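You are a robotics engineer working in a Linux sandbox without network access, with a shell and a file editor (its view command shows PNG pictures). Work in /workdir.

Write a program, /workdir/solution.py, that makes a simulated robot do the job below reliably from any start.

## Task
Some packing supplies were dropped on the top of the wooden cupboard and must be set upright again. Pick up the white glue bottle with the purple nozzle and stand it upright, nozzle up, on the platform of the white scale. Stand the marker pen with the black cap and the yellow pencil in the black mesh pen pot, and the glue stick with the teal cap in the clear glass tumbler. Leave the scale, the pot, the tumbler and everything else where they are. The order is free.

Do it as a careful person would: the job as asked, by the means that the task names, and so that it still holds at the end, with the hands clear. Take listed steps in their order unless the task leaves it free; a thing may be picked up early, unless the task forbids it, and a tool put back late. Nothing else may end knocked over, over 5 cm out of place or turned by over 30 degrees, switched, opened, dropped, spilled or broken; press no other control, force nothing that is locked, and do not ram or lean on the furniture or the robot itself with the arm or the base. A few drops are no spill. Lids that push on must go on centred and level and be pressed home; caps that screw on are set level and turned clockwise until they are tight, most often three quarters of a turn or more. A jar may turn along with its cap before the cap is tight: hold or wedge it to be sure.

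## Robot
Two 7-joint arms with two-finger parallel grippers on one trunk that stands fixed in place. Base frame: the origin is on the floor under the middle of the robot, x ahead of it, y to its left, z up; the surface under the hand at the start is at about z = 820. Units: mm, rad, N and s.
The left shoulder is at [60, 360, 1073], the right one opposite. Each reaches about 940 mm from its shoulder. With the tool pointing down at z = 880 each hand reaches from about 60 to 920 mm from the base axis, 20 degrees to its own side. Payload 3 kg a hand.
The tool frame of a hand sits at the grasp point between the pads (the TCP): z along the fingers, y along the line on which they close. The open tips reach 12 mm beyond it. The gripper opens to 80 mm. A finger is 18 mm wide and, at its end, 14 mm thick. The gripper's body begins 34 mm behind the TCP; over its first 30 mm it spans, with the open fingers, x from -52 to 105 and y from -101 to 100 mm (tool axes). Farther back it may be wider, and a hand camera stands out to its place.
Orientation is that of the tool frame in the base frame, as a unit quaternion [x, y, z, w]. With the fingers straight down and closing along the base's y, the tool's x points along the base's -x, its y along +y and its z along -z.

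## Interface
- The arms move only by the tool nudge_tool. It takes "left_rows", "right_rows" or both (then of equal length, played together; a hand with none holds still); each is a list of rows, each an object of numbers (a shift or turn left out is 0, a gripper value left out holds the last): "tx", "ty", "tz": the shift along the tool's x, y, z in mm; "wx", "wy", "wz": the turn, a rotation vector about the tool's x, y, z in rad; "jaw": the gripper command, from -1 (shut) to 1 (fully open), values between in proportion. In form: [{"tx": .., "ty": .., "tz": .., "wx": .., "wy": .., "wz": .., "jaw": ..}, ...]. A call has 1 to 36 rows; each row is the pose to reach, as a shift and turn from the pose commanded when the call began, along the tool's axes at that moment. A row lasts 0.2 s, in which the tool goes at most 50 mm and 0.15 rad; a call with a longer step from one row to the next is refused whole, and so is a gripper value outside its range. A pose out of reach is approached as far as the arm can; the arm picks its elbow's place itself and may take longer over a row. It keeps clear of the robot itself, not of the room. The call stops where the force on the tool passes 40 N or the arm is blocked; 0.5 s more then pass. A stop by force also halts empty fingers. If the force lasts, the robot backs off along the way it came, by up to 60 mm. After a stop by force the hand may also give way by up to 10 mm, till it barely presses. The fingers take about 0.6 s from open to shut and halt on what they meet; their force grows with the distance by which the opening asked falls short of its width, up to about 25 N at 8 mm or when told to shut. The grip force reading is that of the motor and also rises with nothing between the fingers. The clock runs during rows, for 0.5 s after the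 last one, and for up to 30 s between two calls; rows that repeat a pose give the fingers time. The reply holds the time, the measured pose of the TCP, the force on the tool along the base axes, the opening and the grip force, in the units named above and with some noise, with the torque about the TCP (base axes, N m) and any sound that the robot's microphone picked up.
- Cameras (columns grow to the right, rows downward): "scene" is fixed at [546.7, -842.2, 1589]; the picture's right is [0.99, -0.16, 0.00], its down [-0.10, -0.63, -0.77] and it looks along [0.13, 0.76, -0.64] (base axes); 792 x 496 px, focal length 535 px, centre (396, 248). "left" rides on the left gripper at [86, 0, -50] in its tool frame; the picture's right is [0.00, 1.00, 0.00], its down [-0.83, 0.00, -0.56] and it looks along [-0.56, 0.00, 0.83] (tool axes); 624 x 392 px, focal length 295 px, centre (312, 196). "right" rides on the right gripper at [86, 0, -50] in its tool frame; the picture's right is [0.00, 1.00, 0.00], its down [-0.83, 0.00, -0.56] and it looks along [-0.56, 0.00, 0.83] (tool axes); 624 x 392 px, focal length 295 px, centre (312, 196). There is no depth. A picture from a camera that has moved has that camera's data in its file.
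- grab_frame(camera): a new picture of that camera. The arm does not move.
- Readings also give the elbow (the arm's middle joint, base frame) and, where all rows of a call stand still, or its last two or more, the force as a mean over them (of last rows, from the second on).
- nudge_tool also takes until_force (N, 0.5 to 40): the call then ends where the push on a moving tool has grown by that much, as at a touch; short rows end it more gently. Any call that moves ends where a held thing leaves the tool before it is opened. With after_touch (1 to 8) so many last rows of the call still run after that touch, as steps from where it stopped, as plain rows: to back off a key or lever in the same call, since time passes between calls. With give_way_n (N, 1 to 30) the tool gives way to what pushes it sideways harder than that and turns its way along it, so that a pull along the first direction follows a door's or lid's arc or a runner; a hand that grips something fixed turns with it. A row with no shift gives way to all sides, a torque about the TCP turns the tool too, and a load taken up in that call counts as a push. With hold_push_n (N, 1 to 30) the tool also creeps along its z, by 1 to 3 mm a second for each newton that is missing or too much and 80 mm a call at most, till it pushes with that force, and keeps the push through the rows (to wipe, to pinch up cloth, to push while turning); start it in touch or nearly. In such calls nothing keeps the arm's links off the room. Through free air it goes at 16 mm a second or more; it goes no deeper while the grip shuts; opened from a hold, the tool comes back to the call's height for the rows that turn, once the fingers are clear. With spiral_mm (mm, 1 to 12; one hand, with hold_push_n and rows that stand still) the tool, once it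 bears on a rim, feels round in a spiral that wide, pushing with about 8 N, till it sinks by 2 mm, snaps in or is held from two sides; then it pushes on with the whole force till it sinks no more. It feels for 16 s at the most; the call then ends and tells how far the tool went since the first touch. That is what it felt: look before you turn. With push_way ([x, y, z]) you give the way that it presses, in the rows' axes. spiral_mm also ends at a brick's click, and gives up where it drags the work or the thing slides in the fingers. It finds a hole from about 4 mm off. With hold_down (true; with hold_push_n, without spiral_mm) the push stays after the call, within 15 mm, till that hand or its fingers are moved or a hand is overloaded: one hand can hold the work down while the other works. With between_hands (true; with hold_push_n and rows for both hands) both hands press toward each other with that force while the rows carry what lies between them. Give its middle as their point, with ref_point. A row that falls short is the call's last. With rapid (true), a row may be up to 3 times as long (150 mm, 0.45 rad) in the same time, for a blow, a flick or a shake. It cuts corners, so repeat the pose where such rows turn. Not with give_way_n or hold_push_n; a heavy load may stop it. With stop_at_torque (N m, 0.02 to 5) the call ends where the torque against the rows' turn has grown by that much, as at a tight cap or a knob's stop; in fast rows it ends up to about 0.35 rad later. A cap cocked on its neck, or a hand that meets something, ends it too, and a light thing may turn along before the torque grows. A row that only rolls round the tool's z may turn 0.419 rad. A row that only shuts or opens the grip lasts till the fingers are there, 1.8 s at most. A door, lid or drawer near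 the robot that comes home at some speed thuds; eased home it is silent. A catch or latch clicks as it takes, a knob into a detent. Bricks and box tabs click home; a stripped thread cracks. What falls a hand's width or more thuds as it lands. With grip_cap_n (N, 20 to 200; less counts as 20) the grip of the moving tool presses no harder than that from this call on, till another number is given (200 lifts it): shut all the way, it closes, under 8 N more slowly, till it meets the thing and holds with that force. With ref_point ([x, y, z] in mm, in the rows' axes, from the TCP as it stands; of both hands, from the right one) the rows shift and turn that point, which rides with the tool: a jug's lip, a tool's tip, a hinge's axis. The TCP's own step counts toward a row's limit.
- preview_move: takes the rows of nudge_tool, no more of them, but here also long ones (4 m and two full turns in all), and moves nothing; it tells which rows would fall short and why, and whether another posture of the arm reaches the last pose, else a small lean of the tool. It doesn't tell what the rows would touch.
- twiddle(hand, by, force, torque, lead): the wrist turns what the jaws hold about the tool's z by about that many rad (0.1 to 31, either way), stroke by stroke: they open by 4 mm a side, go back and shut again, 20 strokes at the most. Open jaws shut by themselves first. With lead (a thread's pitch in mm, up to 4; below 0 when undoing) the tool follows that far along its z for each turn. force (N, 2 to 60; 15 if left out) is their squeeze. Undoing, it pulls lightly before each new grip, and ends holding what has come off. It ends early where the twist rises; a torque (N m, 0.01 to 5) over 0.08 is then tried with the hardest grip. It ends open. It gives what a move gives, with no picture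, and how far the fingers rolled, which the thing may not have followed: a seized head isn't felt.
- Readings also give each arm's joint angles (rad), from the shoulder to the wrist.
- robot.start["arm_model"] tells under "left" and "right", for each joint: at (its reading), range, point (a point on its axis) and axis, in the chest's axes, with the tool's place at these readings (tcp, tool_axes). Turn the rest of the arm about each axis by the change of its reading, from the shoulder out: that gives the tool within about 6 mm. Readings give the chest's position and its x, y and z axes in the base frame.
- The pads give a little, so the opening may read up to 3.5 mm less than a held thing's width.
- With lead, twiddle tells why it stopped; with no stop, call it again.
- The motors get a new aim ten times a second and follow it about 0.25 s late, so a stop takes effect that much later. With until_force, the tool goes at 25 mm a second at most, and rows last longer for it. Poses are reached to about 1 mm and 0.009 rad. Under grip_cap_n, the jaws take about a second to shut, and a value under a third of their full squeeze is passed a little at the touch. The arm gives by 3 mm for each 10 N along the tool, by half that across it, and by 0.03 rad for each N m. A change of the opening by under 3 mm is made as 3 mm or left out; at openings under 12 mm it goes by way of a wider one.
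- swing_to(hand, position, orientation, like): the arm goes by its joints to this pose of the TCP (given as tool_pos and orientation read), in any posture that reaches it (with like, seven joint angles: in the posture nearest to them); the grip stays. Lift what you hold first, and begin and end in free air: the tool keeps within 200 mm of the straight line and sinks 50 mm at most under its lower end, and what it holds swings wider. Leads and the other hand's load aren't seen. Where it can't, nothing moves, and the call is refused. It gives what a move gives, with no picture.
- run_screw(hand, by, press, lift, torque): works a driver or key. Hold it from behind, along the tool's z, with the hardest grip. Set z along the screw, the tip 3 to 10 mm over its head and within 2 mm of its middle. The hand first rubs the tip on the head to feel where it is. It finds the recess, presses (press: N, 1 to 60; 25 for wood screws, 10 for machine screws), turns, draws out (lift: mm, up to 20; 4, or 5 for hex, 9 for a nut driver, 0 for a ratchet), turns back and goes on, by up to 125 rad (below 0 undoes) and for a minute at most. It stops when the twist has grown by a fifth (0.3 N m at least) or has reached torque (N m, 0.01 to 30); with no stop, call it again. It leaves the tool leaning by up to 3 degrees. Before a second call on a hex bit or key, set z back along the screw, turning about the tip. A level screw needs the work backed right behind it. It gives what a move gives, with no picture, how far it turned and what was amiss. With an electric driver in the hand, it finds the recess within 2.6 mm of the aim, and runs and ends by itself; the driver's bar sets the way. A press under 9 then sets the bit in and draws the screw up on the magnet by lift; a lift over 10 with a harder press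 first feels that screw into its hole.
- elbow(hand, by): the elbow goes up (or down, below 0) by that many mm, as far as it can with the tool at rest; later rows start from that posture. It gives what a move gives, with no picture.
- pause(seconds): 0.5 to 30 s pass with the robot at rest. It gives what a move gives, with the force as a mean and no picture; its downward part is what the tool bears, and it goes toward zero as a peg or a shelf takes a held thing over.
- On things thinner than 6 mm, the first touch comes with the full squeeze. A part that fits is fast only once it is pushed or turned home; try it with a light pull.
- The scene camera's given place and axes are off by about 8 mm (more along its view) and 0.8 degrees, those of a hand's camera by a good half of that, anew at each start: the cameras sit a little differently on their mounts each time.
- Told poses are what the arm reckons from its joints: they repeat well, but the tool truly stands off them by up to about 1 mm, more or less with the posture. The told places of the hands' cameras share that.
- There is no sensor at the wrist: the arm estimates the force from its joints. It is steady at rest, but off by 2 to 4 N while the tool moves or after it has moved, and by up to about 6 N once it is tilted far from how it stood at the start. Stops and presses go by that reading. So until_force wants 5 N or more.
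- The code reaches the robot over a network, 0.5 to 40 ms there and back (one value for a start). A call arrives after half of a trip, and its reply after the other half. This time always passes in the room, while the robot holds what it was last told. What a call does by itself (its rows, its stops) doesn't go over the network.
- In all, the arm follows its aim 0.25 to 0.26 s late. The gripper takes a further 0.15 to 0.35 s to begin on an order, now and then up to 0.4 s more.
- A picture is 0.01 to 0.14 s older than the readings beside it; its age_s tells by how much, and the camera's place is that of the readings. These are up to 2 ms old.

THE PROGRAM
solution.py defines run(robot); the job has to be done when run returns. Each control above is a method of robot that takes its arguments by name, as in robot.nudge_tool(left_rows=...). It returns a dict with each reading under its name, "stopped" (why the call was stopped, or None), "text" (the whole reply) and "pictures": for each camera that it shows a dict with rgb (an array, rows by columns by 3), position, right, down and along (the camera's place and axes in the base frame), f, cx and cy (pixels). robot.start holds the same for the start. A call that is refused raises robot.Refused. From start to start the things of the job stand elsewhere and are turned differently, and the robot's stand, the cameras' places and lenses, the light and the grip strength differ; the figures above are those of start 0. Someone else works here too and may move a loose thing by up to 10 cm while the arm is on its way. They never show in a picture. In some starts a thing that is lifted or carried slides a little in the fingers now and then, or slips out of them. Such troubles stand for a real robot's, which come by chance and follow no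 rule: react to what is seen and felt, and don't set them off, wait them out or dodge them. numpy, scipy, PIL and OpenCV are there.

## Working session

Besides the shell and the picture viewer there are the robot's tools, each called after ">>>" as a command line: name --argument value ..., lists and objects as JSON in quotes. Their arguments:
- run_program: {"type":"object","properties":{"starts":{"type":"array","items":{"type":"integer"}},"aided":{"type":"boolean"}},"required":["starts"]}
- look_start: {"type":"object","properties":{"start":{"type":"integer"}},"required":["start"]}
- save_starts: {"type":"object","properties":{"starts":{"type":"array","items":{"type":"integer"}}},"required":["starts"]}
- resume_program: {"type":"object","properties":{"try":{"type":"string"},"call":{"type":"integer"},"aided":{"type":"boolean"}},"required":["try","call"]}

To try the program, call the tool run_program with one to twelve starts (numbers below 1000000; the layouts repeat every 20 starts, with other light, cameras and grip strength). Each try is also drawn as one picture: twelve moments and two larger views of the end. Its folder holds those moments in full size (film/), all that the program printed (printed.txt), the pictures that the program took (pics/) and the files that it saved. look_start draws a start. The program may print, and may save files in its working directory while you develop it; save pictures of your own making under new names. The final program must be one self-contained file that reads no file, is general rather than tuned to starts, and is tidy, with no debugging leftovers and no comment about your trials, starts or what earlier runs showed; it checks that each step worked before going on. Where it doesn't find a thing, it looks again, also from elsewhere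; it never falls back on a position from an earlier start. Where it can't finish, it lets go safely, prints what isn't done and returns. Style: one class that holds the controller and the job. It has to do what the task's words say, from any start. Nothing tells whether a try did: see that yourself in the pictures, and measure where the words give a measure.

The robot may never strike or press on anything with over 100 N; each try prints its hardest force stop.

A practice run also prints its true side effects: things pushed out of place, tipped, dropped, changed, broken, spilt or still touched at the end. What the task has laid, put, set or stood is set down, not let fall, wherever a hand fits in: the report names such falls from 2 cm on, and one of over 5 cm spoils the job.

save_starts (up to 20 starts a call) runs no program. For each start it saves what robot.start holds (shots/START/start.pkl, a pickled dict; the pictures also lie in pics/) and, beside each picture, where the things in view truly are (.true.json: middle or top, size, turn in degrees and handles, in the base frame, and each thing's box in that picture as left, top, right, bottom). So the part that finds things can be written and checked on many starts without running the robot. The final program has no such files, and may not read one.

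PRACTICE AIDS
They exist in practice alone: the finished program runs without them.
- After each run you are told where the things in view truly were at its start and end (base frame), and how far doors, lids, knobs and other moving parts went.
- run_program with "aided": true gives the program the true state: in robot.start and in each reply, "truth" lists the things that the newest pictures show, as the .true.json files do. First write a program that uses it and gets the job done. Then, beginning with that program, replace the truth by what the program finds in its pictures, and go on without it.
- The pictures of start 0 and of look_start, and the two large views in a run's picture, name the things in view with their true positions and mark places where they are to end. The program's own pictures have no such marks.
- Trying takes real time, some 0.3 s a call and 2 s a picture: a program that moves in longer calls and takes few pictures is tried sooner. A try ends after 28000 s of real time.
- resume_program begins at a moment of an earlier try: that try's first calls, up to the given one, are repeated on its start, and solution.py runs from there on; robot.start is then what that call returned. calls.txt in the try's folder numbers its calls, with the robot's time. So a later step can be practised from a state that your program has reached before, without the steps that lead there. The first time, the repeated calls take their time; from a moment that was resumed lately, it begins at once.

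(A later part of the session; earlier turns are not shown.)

```bash
cd /workdir; ls; ls dev runs; cat runs/007_start1/log.txt | head -150
```

```text
dev
pics
runs
shots
solution.py
start0
view
dev:
__pycache__
cache_0.pkl
cache_1.pkl
cache_10.pkl
cache_11.pkl
cache_12.pkl
cache_13.pkl
cache_14.pkl
cache_15.pkl
cache_16.pkl
cache_17.pkl
cache_18.pkl
cache_19.pkl
cache_2.pkl
cache_3.pkl
cache_4.pkl
cache_5.pkl
cache_6.pkl
cache_7.pkl
cache_8.pkl
cache_9.pkl
cal.py
col.py
common.py
data.py
debug.py
lib.py
m2.py
meas.py
mk.sh
p1_vision.py
p1b_scene.py
p2_plan.py
p3_job.py
sol.py
t1.py
t2.py
t3.py
t4.py
t5.py
vis.py
world_0.pkl
world_1.pkl
world_10.pkl
world_11.pkl
world_12.pkl
world_13.pkl
world_14.pkl
world_15.pkl
world_16.pkl
world_17.pkl
world_18.pkl
world_19.pkl
world_2.pkl
world_3.pkl
world_4.pkl
world_5.pkl
world_6.pkl
world_7.pkl
world_8.pkl
world_9.pkl

runs:
002_start0
003_start0
004_start0
005_start20
005_start21
005_start22
005_start23
005_start24
005_start25
005_start26
005_start27
005_start28
005_start29
006_start30
006_start31
006_start32
006_start33
006_start34
006_start35
006_start36
006_start37
006_start38
006_start39
007_start1
 24   19s room z821.0 [536. 992.] [-600.  894.] (5s)
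 41   52s room z820.7 [536. 992.] [-600.  894.] (7s)
 41   52s  find pen pot v17 q0.55 [ 692.2 -267.5  820.7] t0 err[-0.8 -2.5] tt0 (3.0s)
 41   52s  find tumbler v17 q0.58 [ 853.5 -295.   820.7] t0 err[-1.5 -1. ] tt0 (2.9s)
 41   52s  find scale v17 q0.90 [693.5 250.  820.7] t0 err[-2.5  0. ] tt0 (0.7s)
 41   52s  find glue stick v17 q0.88 [668.6 478.7 869.2] t0 err[-1.4 -1.3  1.2] tt0 (4.2s)
 41   52s  find glue bottle v17 q0.80 [ 742.2 -363.1  841.7] t90 err[-1.8 -1.1  0.7] tt90 (6.1s)
 41   52s  find marker v17 q0.82 [571.  415.6 829.7] t90 err[-2.  -0.4  0.7] tt0 (5.7s)
 41   52s  find pencil v17 q0.84 [718.1 -11.1 824.5] t90 err[ 1.1 -1.1  0.5] tt1 (5.5s)
 41   52s PLAN glue stick: l s40 phi15 w24/50 [t15 camv c2.4] @[668.6 478.7 869.2] -> stage l s40 phi15 w24/50 [t15 camv c15.4] @[666.   80.  869.2] (1.6s)
 46   91s  find glue stick v[17] q0.94 [670.7 486.2 858.8] t4 err[ 0.7  6.2 -9.2] tt0 (0.7s)
 50   95s  find glue stick v[18] q0.87 [669.8 482.7 864.6] t3 err[-0.2  2.7 -3.4] tt0 (0.7s)
 54  102s    stop[nudge_tool] stopped in row 4 (left hand): the held thing left the tool; the comman F[-1.0, -0.6, -0.5] z957.8
 54  102s BACK OFF RuntimeError: the glue stick slipped out of the fingers
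 71  124s  find glue stick v5 q0.58 [668.7 478.6 869.2] t0 err[-1.3 -1.4  1.2] tt0 (2.9s)
 71  124s BACK OFF RuntimeError: the glue stick is not to be seen
 86  142s  find glue stick v5 q0.74 [667.7 478.9 869.2] t0 err[-2.3 -1.1  1.2] tt0 (3.7s)
 86  142s PLAN glue stick: l s40 phi15 w24/50 [t15 camv c2.4] @[667.7 478.9 869.2] -> stage l s40 phi15 w24/50 [t15 camv c15.5] @[666.   80.  869.2] (2.1s)
 91  159s  find glue stick v[29] q0.92 [670.3 485.3 859.6] t3 err[ 0.3  5.3 -8.4] tt0 (0.6s)
 95  164s  find glue stick v[30] q0.90 [669.5 482.7 864.8] t3 err[-0.5  2.7 -3.2] tt0 (0.5s)
 99  170s    stop[nudge_tool] stopped in row 5 (left hand): the held thing left the tool; the comman F[-4.6, -0.1, -0.7] z962.4
 99  170s BACK OFF RuntimeError: the glue stick slipped out of the fingers
116  192s  find glue stick v5 q0.57 [667.7 480.  869.2] t0 err[-0.3 -2.   1.2] tt0 (2.8s)
116  192s BACK OFF RuntimeError: the glue stick is not to be seen
131  210s  find glue stick v5 q0.75 [666.7 480.3 869.2] t0 err[-1.3 -1.7  1.2] tt0 (2.4s)
131  210s PLAN glue stick: l s40 phi15 w24/50 [t15 camv c2.4] @[666.7 480.3 869.2] -> stage l s40 phi15 w24/50 [t15 camv c15.5] @[666.   80.  869.2] (1.5s)
136  224s  find glue stick v[41] q0.94 [669.2 487.2 859.1] t4 err[ 1.2  5.2 -8.9] tt0 (0.7s)
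140  229s  find glue stick v[42] q0.90 [668.4 484.4 864.6] t4 err[ 0.4  2.4 -3.4] tt0 (0.5s)
146  237s  grip v[43] ok=True q0.87 moved[-2.1 -4.8  5.7] 2.5deg tilt1 err[-1.4 -1.9  2.4] tt0 w25.0 (0.0s)
146  237s  take -> True w25.0 F[-3.6, -1.3, -2.5]
146  237s  put stage l s35 phi13 w24/50 [t13 camv c1.4] @[666.   80.  869.2] (0.1s)
151  244s  grip v[44, 45] ok=True q0.63 moved[ 1.  -3.2 -1.1] 1.3deg tilt1 err[-0.3 -1.2  0. ] tt1 w25.0 (0.3s)
151  244s  put stage l s36 phi14 w24/50 [t14 camv c1.1] @[666.   80.  869.2] (0.1s)
154  251s    stop[nudge_tool] stopped in row 13 (left hand): the force on the tool changed by as muc F[-0.3, 1.0, 1.8] z904.9
159  256s  find glue stick v[46, 47] q0.82 [665.8  79.9 869.2] t0 err[-2.2 -0.1  1.2] tt0 (0.8s)
159  256s PLAN glue stick: r s40 phi15 w24/50 [t15 camv c1.9] @[665.8  79.9 869.2] -> HOME r s40 phi15 w24/33 [t15 camv c10.1] @[ 853.5 -295.   877.2] (1.6s)
164  265s  find glue stick v[48] q0.87 [667.9  77.7 869.2] t0 err[-0.1 -2.3  1.2] tt0 (0.6s)
168  270s  find glue stick v[49] q0.87 [670.8  82.5 864.8] t4 err[ 2.8  2.5 -3.2] tt0 (0.5s)
174  278s  grip v[50] ok=True q0.70 moved[-0.6 -1.5  3. ] 0.9deg tilt3 err[ 1.4  0.9 -1.3] tt1 w24.6 (0.2s)
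174  278s  take -> True w24.6 F[0.2, -0.6, 1.4]
174  278s  put HOME r s37 phi14 w24/33 [t14 camv c11.3] @[ 853.5 -295.   877.2] (0.1s)
179  284s  grip v[51, 52] ok=True q0.64 moved[ 0.3 -0.  -0.2] 0.6deg tilt1 err[ 1.7  0.1 -1. ] tt3 w24.6 (0.4s)
179  284s  find tumbler v[51, 52] q0.46 [ 854.8 -296.2  820.7] t0 err[-0.2 -2.2] tt0 (0.1s)
179  284s  put HOME r s37 phi15 w24/33 [t15 camv c11.5] @[ 854.8 -296.2  877.2] (0.1s)
182  293s    stop[nudge_tool] stopped in row 9 (right hand): the force on the tool changed by as muc F[-1.3, -1.2, 2.0] z917.7
187  298s  find glue stick v[53, 54] q0.76 [ 857.8 -295.9  877.2] t0 err[ 1.8  0.1 -2.8] tt0 (0.9s)
187  298s PLAN glue bottle: r s-20 phi77 w66/80 [t13 camv c13.2] @[ 742.2 -363.1  841.7] -> HOME r s-20 phi77 w66/80 [t77 cam^ c6.2] @[711.5 250.  926.2] (2.9s)
193  313s  find glue bottle v[55] q0.81 [ 744.  -361.9  847.8] t88 err[-0.   0.1  6.8] tt90 (1.2s)
197  317s  find glue bottle v[56] q0.52 [ 744.1 -366.5  841.7] t90 err[ 0.1 -4.5  0.7] tt90 (1.0s)
201  322s  find glue bottle v[57] q0.92 [ 743.5 -363.5  841.7] t90 err[-0.5 -1.5  0.7] tt90 (0.7s)
201  322s  take -> False w80.0 F[1.7, -0.4, -0.3]
201  322s PLAN glue bottle: r s-20 phi77 w66/80 [t13 camv c12.3] @[ 743.5 -363.5  841.7] -> HOME r s-20 phi77 w66/80 [t77 cam^ c6.4] @[711.5 250.  926.2] (1.8s)
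205  329s  find glue bottle v[58] q0.83 [ 743.8 -362.   847.6] t88 err[-0.2 -0.   6.6] tt90 (1.0s)
209  333s  find glue bottle v[59] q0.60 [ 744.7 -361.4  847.2] t88 err[0.7 0.6 6.2] tt90 (1.1s)
213  340s    stop[nudge_tool] stopped in row 6 (right hand): the held thing left the tool; the comma F[-1.4, -2.7, 0.3] z907.1
213  340s BACK OFF RuntimeError: the glue bottle slipped out of the fingers
230  361s  find glue bottle v5 q0.86 [ 742.6 -369.8  841.7] t90 err[-0.4 -1.8  0.7] tt90 (4.3s)
230  361s PLAN glue bottle: r s0 phi90 w66/80 [t0 cam^ c9.0] @[ 742.6 -369.8  841.7] -> HOME r s0 phi90 w66/80 [t90 cam^ c8.5] @[711.5 250.  926.2] (2.5s)
237  377s  find glue bottle v[65] q0.87 [ 743.5 -368.9  848.5] t87 err[ 0.5 -0.9  7.5] tt90 (0.8s)
241  382s  find glue bottle v[66] q0.76 [ 743.7 -368.6  847.1] t88 err[ 0.7 -0.6  6.1] tt90 (0.7s)
247  391s  grip v[67] ok=False q0.17 moved[0. 0. 0.] 0.0deg tilt88 err[-0.1 -0.8  6.1] tt90 w62.4 (0.3s)
247  391s  take -> True w62.4 F[-0.7, -2.1, -3.4]
247  391s  put HOME r s0 phi90 w66/80 [t90 cam^ c8.5] @[711.5 250.  926.2] (0.1s)
253  399s  grip v[68, 69] ok=False q0.17 moved[0. 0. 0.] 0.0deg tilt0 err[-1.4 -5.6  0.3] tt3 w62.4 (0.5s)
253  399s  find scale v[68, 69] q0.72 [693.5 252.5 820.7] t0 err[-2.5  2.5] tt0 (0.3s)
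253  399s  put HOME r s0 phi90 w66/80 [t90 cam^ c11.3] @[675.5 252.5 926.2] (0.1s)
259  405s  grip v[70, 71] ok=False q0.20 moved[0. 0. 0.] 0.0deg tilt0 err[-0.7 -5.5 -0.1] tt2 w62.4 (0.3s)
259  405s  find scale v[70, 71] q0.73 [693.5 252.5 820.7] t0 err[-2.5  2.5] tt0 (0.2s)
259  405s  put HOME r s0 phi90 w66/80 [t90 cam^ c11.6] @[711.5 252.5 926.2] (0.0s)
265  412s  grip v[72, 73] ok=False q0.17 moved[0. 0. 0.] 0.0deg tilt0 err[-1.7 -6.3  0.3] tt2 w62.4 (0.3s)
265  412s  find scale v[72, 73] q0.74 [693.5 250.  820.7] t0 err[-2.5  0. ] tt0 (0.2s)
265  412s  put HOME r s0 phi90 w66/80 [t90 cam^ c11.3] @[675.5 250.  926.2] (0.0s)
271  418s  grip v[74, 75] ok=False q0.20 moved[0. 0. 0.] 0.0deg tilt0 err[-0.7 -5.4  0. ] tt2 w62.4 (0.3s)
271  418s  find scale v[74, 75] q0.74 [693.5 255.  820.7] t0 err[-2.5  5. ] tt0 (0.2s)
271  418s  put HOME r s0 phi90 w66/80 [t90 cam^ c11.6] @[711.5 255.  926.2] (0.0s)
277  425s  grip v[76, 77] ok=False q0.22 moved[0. 0. 0.] 0.0deg tilt0 err[-0.7 -6.1  0.2] tt2 w62.4 (0.5s)
277  425s  find scale v[76, 77] q0.73 [693.5 252.5 820.7] t0 err[-2.5  2.5] tt0 (0.3s)
277  425s  put HOME r s0 phi90 w66/80 [t90 cam^ c8.0] @[711.5 252.5 926.2] (0.0s)
280  433s    stop[nudge_tool] stopped in row 16 (right hand): the force on the tool changed by as mu F[6.6, -3.0, 1.2] z926.1
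285  438s  find glue bottle v[78, 79] q0.62 [713.4 251.9 930. ] t6 err[ 0.4 -4.1  5. ] tt0 (1.3s)
285  438s PLAN marker: l s56 phi90 w18/44 [t0 cam^ c3.4] @[571.  415.6 829.7] -> HOME l s56 phi90 w18/44 [t82 camv c14.3] @[ 688.  -261.6  891.6] (5.3s)
291  457s  find marker v[80] q0.75 [569.9 414.6 829.7] t90 err[-3.1 -1.4  0.7] tt0 (0.9s)
295  462s Traceback (most recent call last):
  File "/workdir/dev/debug.py", line 82, in run
    try: (body or M.Job.run)(J)
         ~~~~~~~~~~~~~~~~~~~^^^
  File "/workdir/dev/sol.py", line 1379, in run
    self.deliver(name)
    ~~~~~~~~~~~~^^^^^^
  File "/workdir/dev/sol.py", line 1367, in deliver
    if self.take(name, take):
       ~~~~~~~~~^^^^^^^^^^^^
  File "/workdir/dev/debug.py", line 38, in w
    t=time.time(); r=g(*a,**k)
                     ~^^^^^^^^
  File "/workdir/dev/sol.py", line 1273, in take
    found = self.locate(name, self.snap(hand), before[:3, 3])
  File "/workdir/dev/sol.py", line 1225, in locate
    pose, quality = find(self.world, name, views, x, y) if views else (None, 0)
                    ~~~~^^^^^^^^^^^^^^^^^^^^^^^^^^^^^^^
  File "/workdir/dev/debug.py", line 38, in w
    t=time.time(); r=g(*a,**k)
                     ~^^^^^^^^
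  File "/workdir/dev/sol.py", line 522, in find
    fits = [settle(shape, guess, views, floor_under(world, guess)) for guess in guesses]
            ~~~~~~^^^^^^^^^^^^^^^^^^^^^^^^^^^^^^^^^^^^^^^^^^^^^^^^
  File "/workdir/dev/sol.py", line 435, in settle
    pose, quality = fit(shape, pose, views, loose())
                    ~~~^^^^^^^^^^^^^^^^^^^^^^^^^^^^^
  File "/workdir/dev/sol.py", line 411, in fit
    edges = [e for e in (find_edges(shape, pose, view, reach) for view in views) if e]
                        ^^^^^^^^^^^^^^^^^^^^^^^^^^^^^^^^^^^^^^^^^^^^^^^^^^^^^^^^
  File "/workdir/dev/sol.py", line 411, in <genexpr>
    edges = [e for e in (find_edges(shape, pose, view, reach) for view in views) if e]
                         ~~~~~~~~~~^^^^^^^^^^^^^^^^^^^^^^^^^^
  File "/workdir/dev/sol.py", line 384, in find_edges
    keep = shown(view, at[None])[0] & (length(np.cross(way, sight)) > 0.3)
           ~~~~~^^^^^^^^^^^^^^^^
  File "/workdir/dev/sol.py", line 180, in shown
    return read(view.clear, pixels, cv2.INTER_NEAREST) > 0
           ~~~~^^^^^^^^^^^^^^^^^^^^^^^^^^^^^^^^^^^^^^^
  File "/workdir/dev/sol.py", line 176, in read
    return cv2.remap(image, np.clip(pixels, -9, 9999).astype(np.float32), None, how)
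           ~~~~~~~~~^^^^^^^^^^^^^^^^^^^^^^^^^^^^^^^^^^^^^^^^^^^^^^^^^^^^^^^^^^^^^^^^
cv2.error: OpenCV(4.12.0) /io/opencv/modules/imgproc/src/imgwarp.cpp:1703: error: (-215:Assertion failed) !_map1.empty() in function 'remap'


295  462s end real 1139s
```

```bash
cd /workdir/dev; wc -l *.py; cat p1_vision.py
```

```text
    87 cal.py
    25 col.py
     9 common.py
    29 data.py
    84 debug.py
    92 lib.py
    14 m2.py
    29 meas.py
   477 p1_vision.py
   152 p1b_scene.py
   398 p2_plan.py
   361 p3_job.py
  1388 sol.py
    13 t1.py
    25 t2.py
    41 t3.py
     9 t4.py
    14 t5.py
   122 vis.py
  3369 total
import math
from types import SimpleNamespace as Record

import cv2
import numpy as np
from scipy import ndimage
from scipy.sparse.csgraph import dijkstra
from scipy.spatial.distance import cdist
from scipy.spatial.transform import Rotation

HANDS = ("left", "right")
OTHER = {"left": "right", "right": "left"}
SIDE = {"left": 1, "right": -1}
UP = np.array([0.0, 0.0, 1.0])
WHITE, BLACK, PURPLE, TEAL, YELLOW, WOOD, PLAIN, LIGHT, RED, BLUE = range(10)
WOOD_TINT = np.array([0.29, -0.32])
ROOM_X, ROOM_Y, CELL = (440, 1160), (-920, 1040), 7.0

# Outlines from foot to head: place along the axis, half width, half thickness, colour from there on.
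OUTLINES = {
    "glue stick": [(-48.5, 12, 12, WHITE), (10, 12, 12, TEAL), (48.5, 12, 12, TEAL)],
    "glue bottle": [(-87.5, 30, 18, WHITE), (-83, 33, 21, WHITE), (8, 33, 21, WHITE), (41, 11.5, 11.5, WHITE),
                    (47, 11.5, 11.5, PURPLE), (47.5, 14, 14, PURPLE), (62, 14, 14, PURPLE),
                    (64, 6.5, 6.5, PURPLE), (87.5, 3, 3, PURPLE)],
    "marker": [(-67.5, 8, 8, BLACK), (-60, 8.7, 8.7, WHITE), (19, 9, 9, BLACK), (67.5, 9, 9, BLACK)],
    "pencil": [(-86, 0.6, 0.6, PLAIN), (-67, 3.8, 3.8, YELLOW), (63, 3.8, 3.8, PLAIN), (86, 3.5, 3.5, PLAIN)],
}
CUPS = {"pen pot": Record(radius=38.5, wall=2.0, height=93.5, floor=3.0),
        "tumbler": Record(radius=38.7, wall=1.5, height=92.0, floor=8.0)}
SCALE = Record(half=np.array([110.0, 85.0]), height=18.0, pan_shift=18.0, pan_half=70.0)
HOMES = {"glue stick": "tumbler", "glue bottle": "scale", "marker": "pen pot", "pencil": "pen pot"}

# Where a thing may be held: place along its axis, roll about it, how far the tips pass the axis, cost.
HOLDS = {
    "glue stick": [(40, 0, 9.5, 0), (33, 0, 9.5, 0), (10, 0, 9.5, 0)],
    "glue bottle": [(along, roll, bite, abs(along + 25) / 25)
                    for along in (-70, -55, -40, -20, 0) for roll, bite in ((0, 9), (90, 5))]
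                   + [(55, roll, 10, 2) for roll in (0, 45, 90, 135)],
    "marker": [(56, 0, 6.5, 0.6), (46, 0, 6.5, 0.3), (10, 0, 6.5, 0), (-30, 0, 6.5, 0.5)],
    "pencil": [(55, 0, 3.5, 1), (38, 0, 3.5, 0), (0, 0, 3.5, 0), (-40, 0, 3.5, 0.5)],
}
SLANTS = (0, 15, 30, 45, 57, 65, 77, 90, 105, 120)
SURE = {"pen pot": 0.25, "tumbler": 0.18, "scale": 0.45, **dict.fromkeys(OUTLINES, 0.6)}

# First looks of the left hand, mirrored for the right, from above the front edge: place, turn, tilt, way of the tilt.
SURVEY = [((580, 170, 1130), 0, 0, 0), ((570, 250, 1130), -45, 0, 0), ((570, 400, 1130), 0, 0, 0),
          ((570, 600, 1130), -35, 0, 0), ((570, 560, 1150), 0, 30, 0), ((570, 200, 1150), 30, 30, 30)]
PARKING = np.array([480.0, 470.0, 1170.0])
HOVER, LIFT, SETTING, DETOUR = 110.0, 120.0, 70.0, 8.0


# ---------------------------------------------------------------- geometry

def unit(v):
    v = np.asarray(v, float)
    return v / (np.linalg.norm(v, axis=-1, keepdims=True) + 1e-12)


def length(v):
    return np.linalg.norm(v, axis=-1)


def turn(rotvec):
    return Rotation.from_rotvec(rotvec).as_matrix()


def heading(azimuth, tilt=90.0):
    """Unit vectors that lean from the vertical by tilt toward azimuth (degrees)."""
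    a, t = np.broadcast_arrays(np.radians(azimuth), np.radians(tilt))
    return np.stack([np.sin(t) * np.cos(a), np.sin(t) * np.sin(a), np.cos(t)], -1)


def frame(place, z, x):
    """4x4 poses at place whose z axis is z and whose x axis is as near to x as can be."""
    place, z, x = np.broadcast_arrays(place, unit(z), x)
    x = unit(x - z * (x * z).sum(-1, keepdims=True))
    pose = np.zeros(z.shape[:-1] + (4, 4))
    pose[..., :3, :], pose[..., 3, 3] = np.stack([x, np.cross(z, x), z, place], -1), 1
    return pose


def shifted(pose, shift):
    pose = pose + np.zeros(np.shape(shift)[:-1] + (4, 4))
    pose[..., :3, 3] += shift
    return pose


def pointing(place, spin=0.0, tilt=0.0, way=0.0):
    """The pose of a tool that points down, spun about the vertical, then tilted toward a way (degrees)."""
    axes = turn(np.radians(tilt) * heading(way - 90)) @ heading([spin + 180, spin], [90, 180]).T
    return frame(np.array(place, float), axes[:, 1], axes[:, 0])


def moved(pose, points):
    return points @ np.swapaxes(pose[..., :3, :3], -1, -2) + pose[..., None, :3, 3]


def tilt_of(axis):
    return np.degrees(np.arccos(np.clip(axis[..., 2], -1, 1)))


def combinations(*choices):
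    return [a.ravel() for a in np.meshgrid(*choices, indexing="ij")]


def ramp(value, low, high):
    return np.clip((value - low) / (high - low), 0, 1)


def make_shape(outline):
    """A surface mesh, rings by angles, of a thing with this outline."""
    rows = np.array(outline, float)
    rings = [rows[0] * (1, 0.3, 0.3, 1), rows[0] * (1, 0.9, 0.9, 1)]
    for a, b in zip(rows, rows[1:]):
        count = math.ceil((b[0] - a[0]) / 6)
        rings += [np.r_[a[:3] + (b[:3] - a[:3]) * k / count, a[3]] for k in range(count)]
    rings = np.array(rings + [rows[-1], rows[-1] * (1, 0.9, 0.9, 1), rows[-1] * (1, 0.3, 0.3, 1)])
    angle = np.linspace(0, 2 * np.pi, 32, endpoint=False)
    points = np.stack(np.broadcast_arrays(rings[:, 1:2] * np.cos(angle), rings[:, 2:3] * np.sin(angle), rings[:, :1]), -1)
    along = unit(np.diff(points, axis=0))
    along = np.concatenate([along[:1], along[1:] + along[:-1], along[-1:]])
    normals = unit(np.cross(np.roll(points, -1, 1) - np.roll(points, 1, 1), along))
    return Record(rows=rows, points=points, normals=normals, colours=rings[:, 3].astype(int),
                  half=rows[-1, 0], round=np.allclose(rows[:, 1], rows[:, 2]))


SHAPES = {name: make_shape(outline) for name, outline in OUTLINES.items()}


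def half_width(shape, along, side=1):
    return np.interp(along, shape.rows[:, 0], shape.rows[:, side])


def lowest(shape, pose):
    """Height of the lowest point of a shape at these poses."""
    up, rows = pose[..., 2, None, :], shape.rows
    return (up[..., 3] + up[..., 2] * rows[:, 0] - np.hypot(up[..., 0] * rows[:, 1], up[..., 1] * rows[:, 2])).min(-1)


def resting(shape, pose, z):
    return shifted(pose, (z - lowest(shape, pose))[..., None] * UP)


# ---------------------------------------------------------------- pictures

def make_view(picture, hand):
    axes = Rotation.from_matrix(np.stack([picture["right"], picture["down"], picture["along"]], 1)).as_matrix()
    view = Record(hand=hand, f=picture["f"], mid=np.array([picture["cx"], picture["cy"]]) - 0.5,
                  told=(np.array(picture["position"], float), axes),
                  clear=np.ones(picture["rgb"].shape[:2], np.uint8),
                  log=np.log(cv2.GaussianBlur(picture["rgb"].astype(np.float32), (0, 0), 0.6) + 8))
    correct(view, np.zeros(6))
    return view


def correct(view, error):
    place, axes = view.told
    view.place, view.axes = place + axes @ error[:3], axes @ turn(error[3:])


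def project(view, points):
    local = (points - view.place) @ view.axes
    return view.mid + view.f * local[..., :2] / np.maximum(local[..., 2:], 1e-3)


def rays(view, pixels):
    return np.concatenate([(pixels - view.mid) / view.f, np.ones(pixels.shape[:-1] + (1,))], -1) @ view.axes.T


def on_level(view, pixels, z):
    way = rays(view, pixels)
    return view.place + way * ((z - view.place[2]) / np.minimum(way[..., 2], -1e-6))[..., None]


def read(image, pixels, how=cv2.INTER_LINEAR):
    return cv2.remap(image, np.clip(pixels, -9, 9999).astype(np.float32), None, how)


def shown(view, pixels):
    return read(view.clear, pixels, cv2.INTER_NEAREST) > 0


def outline_mask(view, solids, grow=0):
    """The pixels that these convex solids, each given by points, cover in a view."""
    mask = np.zeros(view.clear.shape, np.uint8)
    for points in solids:
        points = points[(points - view.place) @ view.axes[:, 2] > 10]
        if len(points) > 2:
            cv2.fillConvexPoly(mask, cv2.convexHull(np.rint(project(view, points)).astype(np.int32)), 1)
    return cv2.dilate(mask, np.ones((2 * grow + 1,) * 2, np.uint8)) > 0


def hiding(view, solids):
    return Record(**{**vars(view), "clear": view.clear * ~outline_mask(view, solids, 4)})


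def level_grid(z, step, x=ROOM_X, y=ROOM_Y):
    gx, gy = np.meshgrid(np.arange(*x, step), np.arange(*y, step), indexing="ij")
    return np.stack([gx, gy, np.full(gx.shape, z)], -1)


def tint(log):
    return log[..., [0, 2]] - log[..., [1]]


def colour_cast(views, z):
    """A camera's colour cast, from how it shows the wood."""
    grid = level_grid(z, 8, (650, 950), (-500, 500))
    tints = np.concatenate([tint(read(v.log, project(v, grid))[shown(v, project(v, grid))]) for v in views])
    return np.median(tints[tints[:, 0] - tints[:, 1] > 0.3], 0) - WOOD_TINT


def nearby_mean(value, weight, spread=1):
    """At each pixel the weighted mean of value nearby, from farther off where there is no weight nearby."""
    small = [cv2.resize(a, None, fx=0.25, fy=0.25, interpolation=cv2.INTER_AREA) for a in (value * weight, weight)]
    total, mass = 1e-6 * value.mean(), 1e-6
    for blur, share in ((2.5 * spread, 1), (8 * spread, 0.05), (30, 0.002)):
        total = total + share * cv2.GaussianBlur(small[0], (0, 0), blur)
        mass = mass + share * cv2.GaussianBlur(small[1], (0, 0), blur)
    return cv2.resize(total / mass, value.shape[::-1])


def classify(view, cast):
    """Gives a view its tones: how well each pixel fits each colour class, then its light and its tint."""
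    light, (red, blue) = view.log[..., 1], np.moveaxis(tint(view.log) - cast.astype(np.float32), -1, 0)
    wood = ramp(np.hypot(red - 0.27, blue + 0.3), 0.3, 0.12)
    grey = ramp(np.hypot(red + 0.01, blue), 0.3, 0.12)
    over = light - nearby_mean(light, wood * view.clear)
    view.tones = np.stack([
        grey * ramp(over, -0.05, 0.3), grey * ramp(over, 0.1, -0.25),
        ramp(blue, 0.12, 0.35) * ramp(red, 0, 0.12), ramp(red, -0.17, -0.4) * ramp(np.abs(blue), 0.25, 0.12),
        ramp(blue + 0.5 * red, -0.3, -0.6) * ramp(red, -0.15, -0.02), wood, np.zeros_like(wood), light, red, blue], -1)


# ---------------------------------------------------------------- camera calibration

def summit(before, peak, after):
    return 0.5 * (before - after) / np.minimum(before - 2 * peak + after, -1e-9)


def match_top(views, z, reach, step=1.25, half=13):
    """Pairs of pixels in two views that show the same spot of the top."""
    grid, maps = level_grid(z, step), []
    for view in views:
        at = project(view, grid)
        light = read(view.log.mean(2), at, cv2.INTER_CUBIC)
        valid = shown(view, at) & (length(grid[..., :2] - view.place[:2]) < 1.3 * (view.place[2] - z))
        valid = cv2.erode(valid.astype(np.uint8), np.ones((2 * half + 9,) * 2, np.uint8), borderValue=0)
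        maps.append((cv2.GaussianBlur(light, (0, 0), 0.8) - cv2.GaussianBlur(light, (0, 0), 4), valid))
    which, pixels, wide = [], [], half + reach
    for i, (grain, valid) in enumerate(maps):
        spots = cv2.goodFeaturesToTrack(grain, 70, 1e-4, 18, mask=valid, blockSize=half)
        for c, r in [] if spots is None else spots[:, 0].astype(int):
            if min(r, c, grain.shape[0] - r - 1, grain.shape[1] - c - 1) < wide:
                continue
            patch = grain[r - half:r + half + 1, c - half:c + half + 1]
            for j, (other, there) in enumerate(maps):
                if j == i or not there[r, c]:
                    continue
                window = other[r - wide:r + wide + 1, c - wide:c + wide + 1]
                fit = cv2.matchTemplate(window, patch, cv2.TM_CCOEFF_NORMED)
                _, best, _, (u, v) = cv2.minMaxLoc(fit)
                if best > 0.7 and 0 < u < 2 * reach and 0 < v < 2 * reach:
                    shift = np.array([v + summit(*fit[v - 1:v + 2, u]), u + summit(*fit[v, u - 1:u + 2]), reach]) - reach
                    which.append((i, j))
                    pixels.append((project(views[i], grid[r, c]), project(views[j], grid[r, c] + step * shift)))
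    return np.array(which, int).reshape(-1, 2), np.array(pixels).reshape(-1, 2, 2)


def calibrate(views, z):
    """How each camera sits on its mount and how high the top is, found by making the views agree."""
    spread = np.r_[([4.0] * 3 + [0.008] * 3) * 2, ([0.6] * 3 + [0.002] * 3) * len(views), 10.0]
    mix = np.zeros((len(views), 7, len(spread)))
    mix[:, 6, -1] = 1
    for i, view in enumerate(views):
        for start in (6 * HANDS.index(view.hand), 12 + 6 * i):
            mix[i, :6, start:start + 6] = np.eye(6)
    state, probes = np.zeros(len(spread)), np.diag([0.1] * 3 + [1e-4] * 3 + [0.1])

    def land(errors):
        spots = np.zeros(which.shape + (2,))
        for i, (view, error) in enumerate(zip(views, errors)):
            correct(view, error[:6])
            spots[which == i] = on_level(view, pixels[which == i], z + error[6])[:, :2]
        return spots

    for reach, scales in ((14, (6, 4, 3, 2, 1.5, 1, 1)), (4, (1.5, 1, 0.8, 0.8))):
        which, pixels = match_top(views, z + state[-1], reach)
        for scale in scales:
            spots = land(mix @ state)
            slopes = np.stack([(land(mix @ state + d) - spots) / d.sum() for d in probes], -1) @ mix[which]
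            gap = spots[:, 0] - spots[:, 1]
            weight = 1 / (1 + (gap ** 2).sum(1) / scale ** 2)
            lhs = ((slopes[:, 0] - slopes[:, 1]) * weight[:, None, None]).reshape(-1, len(spread)) * spread
            rhs = lhs.T @ (gap * weight[:, None]).ravel() + state / spread
            state = state - spread * np.linalg.solve(lhs.T @ lhs + np.eye(len(spread)), rhs)
        land(mix @ state)
    return dict(zip(HANDS, state[:12].reshape(2, 6))), z + state[-1]


# ---------------------------------------------------------------- finding things

def level_map(views, images, grid):
    """The mean of one image per view over a level grid; near views count more."""
    total, mass = 0, 1e-3
    for view, image in zip(views, images):
        at = project(view, grid)
        weight = (shown(view, at) * np.minimum(300 / length(grid - view.place), 1) ** 3).astype(np.float32)
        total, mass = total + read(image, at).reshape(weight.shape + (-1,)) * weight[..., None], mass + weight
    return total / (mass[..., None] + 0.02)


def slid(image, cells):
    """The image as read that many cells (rows, columns) farther on."""
    return cv2.warpAffine(image, np.float32([[1, 0, cells[1]], [0, 1, cells[0]]]), image.shape[1::-1],
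                          flags=cv2.INTER_LINEAR | cv2.WARP_INVERSE_MAP)


def peaks(score, count, apart):
    score, found = score.copy(), []
    for _ in range(count):
        r, c = np.unravel_index(score.argmax(), score.shape)
        found.append((r, c))
        score[max(r - apart, 0):r + apart + 1, max(c - apart, 0):c + apart + 1] = -9
    return found


def search(shape, views, z, x, y, step=3.0):
    """The likeliest poses of a shape that lies, leans or stands on the top, by its colours."""
    colours = [c for c in np.unique(shape.colours) if c != PLAIN]
    images, levels = [np.ascontiguousarray(v.tones[..., colours]) for v in views], {}
    grid = level_grid(z, step, x, y)

    def tone(colour, point):
        height = round((point[2] - z) / 12) * 12 if point[2] - z > 25 else round((point[2] - z) / 4) * 4
        if height not in levels:
            levels[height] = cv2.split(level_map(views, images, grid + height * UP))
        return slid(levels[height][colours.index(colour)], point[:2] / step)

    along = np.linspace(4 - shape.half, shape.half - 4, 12)
    colour = shape.rows[np.searchsorted(shape.rows[:, 0], along) - 1, 3].astype(int)
    aims = [(0, 0)] + [(a, t) for t in (15, 30, 45, 65) for a in range(0, 360, 20)]
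    aims += [(a, 90) for a in range(0, 360, 5)] + [(0, 180)]
    poses = [resting(shape, frame(np.zeros(3), heading(a, t), heading(a + 90)), z) for a, t in aims]
    best, which = np.full(grid.shape[:2], -9.0), np.zeros(grid.shape[:2], int)
    for k, pose in enumerate(poses):
        score = 1.0
        for c in colours:
            contrast = 0
            for s in along[colour == c]:
                point, side = pose[:3, 3] + s * pose[:3, 2], (half_width(shape, s) + 7) * pose[:3, 0]
                contrast = contrast + tone(c, point) - 0.4 * (tone(c, point + side) + tone(c, point - side))
            score = score * np.maximum(contrast / (colour == c).sum(), 0.02)
        which[score > best] = k
        best = np.maximum(best, score)
    return [shifted(poses[which[r, c]], grid[r, c] * (1, 1, 0)) for r, c in peaks(best, 5, 4)]


def edge_points(shape, pose, view):
    """Points of a shape's contour and colour borders in a view, their outward ways, the colours in and outside."""
    points, normals = shape.points, shape.normals
    facing = (normals * unit((view.place - pose[:3, 3]) @ pose[:3, :3] - points)).sum(-1)
    colours = np.broadcast_to(shape.colours[:, None], facing.shape)
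    found = []
    for axis in (0, 1):
        after = np.roll(facing, -1, axis)
        cut = facing * after < 0
        cut[-1] &= axis == 1
        share = (facing[cut] / (facing[cut] - after[cut]))[:, None]
        spot, way = (a[cut] + share * (np.roll(a, -1, axis)[cut] - a[cut]) for a in (points, normals))
        found.append((spot, way, colours[cut], np.full(len(spot), PLAIN)))
    for ring in np.flatnonzero(np.diff(shape.colours)) + 1:
        spot = points[ring][facing[ring] > 0.3]
        found.append((spot, np.tile(UP, (len(spot), 1)), np.full(len(spot), shape.colours[ring - 1]),
                      np.full(len(spot), shape.colours[ring])))
    spot, way, inside, outside = (np.concatenate(part) for part in zip(*found))
    return moved(pose, spot), way @ pose[:3, :3].T, inside, outside


def find_edges(shape, pose, view, reach):
    """For each edge point in a view: how far off (mm) the picture has that edge, how clearly, and how clearly here."""
    spot, way, inside, outside = edge_points(shape, pose, view)
    at, sight = project(view, spot), unit(spot - view.place)
    keep = shown(view, at[None])[0] & (length(np.cross(way, sight)) > 0.3)
    if keep.sum() < 4:
        return None
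    spot, way, inside, outside, at, sight = (a[keep] for a in (spot, way, inside, outside, at, sight))
    way = unit(way - sight * (way * sight).sum(1, keepdims=True))
    across = project(view, spot + way) - at
    zoom = length(across)
    wide = int(np.clip(reach * np.median(zoom), 2, 40))
    steps = np.arange(-wide - 3, wide + 4)
    line = at[:, None] + steps[:, None] * unit(across)[:, None]
    tones, there, each = read(view.tones, line), shown(view, line), np.arange(len(spot))
    step = (tones[:, :-6] + tones[:, 1:-5] + tones[:, 2:-4] - tones[:, 4:-2] - tones[:, 5:-1] - tones[:, 6:]) / 3
    plain = np.tanh(length(step[..., LIGHT:] / (0.5, 0.35, 0.35)))
    classed = (step[each, :, inside] - step[each, :, outside]) / np.where(outside == PLAIN, 1, 2)[:, None]
    clarity = (0.6 * classed + 0.4 * plain) * there[:, :-6] * there[:, 6:]
    k = (clarity * (1 - 0.3 * (steps[3:-3] / wide) ** 2))[:, 1:-1].argmax(1) + 1
    off = k - wide + np.clip(summit(clarity[each, k - 1], clarity[each, k], clarity[each, k + 1]), -0.5, 0.5)
    here = clarity[:, wide - 1:wide + 2].max(1)
    return spot, way, off / zoom, np.maximum(clarity[each, k], 0), zoom, here, inside


def fit(shape, pose, views, freedom, reaches=(9, 7, 5, 4, 3, 3)):
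    """Fits a shape's edges to the views. Each row of freedom is a likely error: a shift and a turn about its middle.

    Gives the pose and how well it fits (0 to 1)."""
    state, pose = np.zeros(len(freedom)), pose.copy()
    for reach in reaches:
        edges = [e for e in (find_edges(shape, pose, view, reach) for view in views) if e]
        if not edges:
            return pose, 0.0
        spot, way, off, clarity, zoom, here, colour = (np.concatenate(part) for part in zip(*edges))
        slope = np.hstack([way, np.cross(spot - pose[:3, 3], way)]) @ freedom.T
        change = np.zeros(len(freedom))
        for scale in (reach, reach / 2, reach / 3):
            weight = (clarity * np.minimum(zoom, 1.5) / (1 + ((off - slope @ change) / scale) ** 2)) ** 2
            lhs = slope.T @ (slope * weight[:, None]) + np.eye(len(freedom))
            change = np.linalg.solve(lhs, slope.T @ (off * weight) - state)
        state, twist = state + change, change @ freedom
        pose[:3, 3] += twist[:3]
        pose[:3, :3] = turn(twist[3:]) @ pose[:3, :3]
    each = [np.average(here[colour == c], weights=zoom[colour == c]) if (colour == c).sum() > 3 else 0.35
            for c in np.unique(shape.colours) if c != PLAIN]
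    return pose, float(np.sqrt(max(min(each), 0) * max(each))) * min(len(spot) / 30, 1)


def loose(shift=10.0, angle=0.2):
    return np.diag([shift] * 3 + [angle] * 3)


def settle(shape, pose, views, z):
    """Fits a shape that may lie or stand flat at height z, or be in any other pose."""
    pose, quality = fit(shape, pose, views, loose())
    tilt = tilt_of(pose[:3, 2])
    if min(tilt, abs(tilt - 90), 180 - tilt) < 13 and abs(lowest(shape, pose) - z) < 15:
        lying = 45 < tilt < 135
        axis = pose[:3, 2] * ((1, 1, 0) if lying else UP)
        flat = frame(pose[:3, 3], axis, np.cross(UP, axis) if lying else pose[:3, 0] + 1e-6)
        again = fit(shape, resting(shape, flat, z), views, loose()[[0, 1, 5]], (8, 5, 4, 3, 3))
        if again[1] > quality - 0.06:
            return again
    return pose, quality


def rim_scores(views, cup, z, x, y, step=1.25):
    """Over a grid of middles: how much of the thin dark ring of a cup's rim shows there."""
    grid = level_grid(z + cup.height - 0.7, step, (x[0] - 50, x[1] + 50), (y[0] - 50, y[1] + 50))
    ways = heading(np.arange(0, 180, 22.5))[:, :2]
    total, mass = np.zeros((len(ways),) + grid.shape[:2], np.float32), np.zeros(grid.shape[:2], np.float32)
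    for view in views:
        at = project(view, grid)
        weight = cv2.erode(shown(view, at).astype(np.uint8), np.ones((9, 9), np.uint8))
        weight = (weight * np.minimum(300 / length(grid - view.place), 1) ** 3).astype(np.float32)
        light = read(view.log[..., 1], at, cv2.INTER_CUBIC)
        for ridge, way in zip(total, ways * (2 + cup.wall) / step):
            ridge += weight * np.clip((np.minimum(slid(light, way), slid(light, -way)) - light) / 0.2, 0, 1)
        mass += weight
    total, score = total / (mass + 0.02), 0
    for k, way in enumerate(heading(np.arange(0, 360, 7.5))[:, :2] / step):
        ridge = total[round(k / 3) % len(ways)]
        score = score + slid(ridge, way * cup.radius) - slid(ridge, way * (cup.radius + 8))
    return grid, score / 48


def find_cup(name, views, z, x, y, poses):
    """The pose of the pen pot (a rim over a dark floor) or of the tumbler (a rim over none), and how well it fits."""
    grid, score = rim_scores(views, CUPS[name], z, x, y)
    dark = level_map(views, [v.tones[..., BLACK].copy() for v in views], grid * (1, 1, 0) + (z + 3) * UP)
    dark = ramp(cv2.blur(dark[..., 0], (37, 37)), 0.25, 0.55)
    merit = score * (0.2 + dark if name == "pen pot" else 1.2 - dark)
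    for cup in CUPS.keys() & poses.keys():
        far = length(grid[..., :2] - poses[cup][:2, 3])
        merit *= np.where(far < 8, 1.6, 1) if cup == name else far > 60
    r, c = peaks(merit, 1, 1)[0]
    return frame(np.r_[grid[r, c, :2], z], UP, (1, 0, 0)), score[r, c]
```

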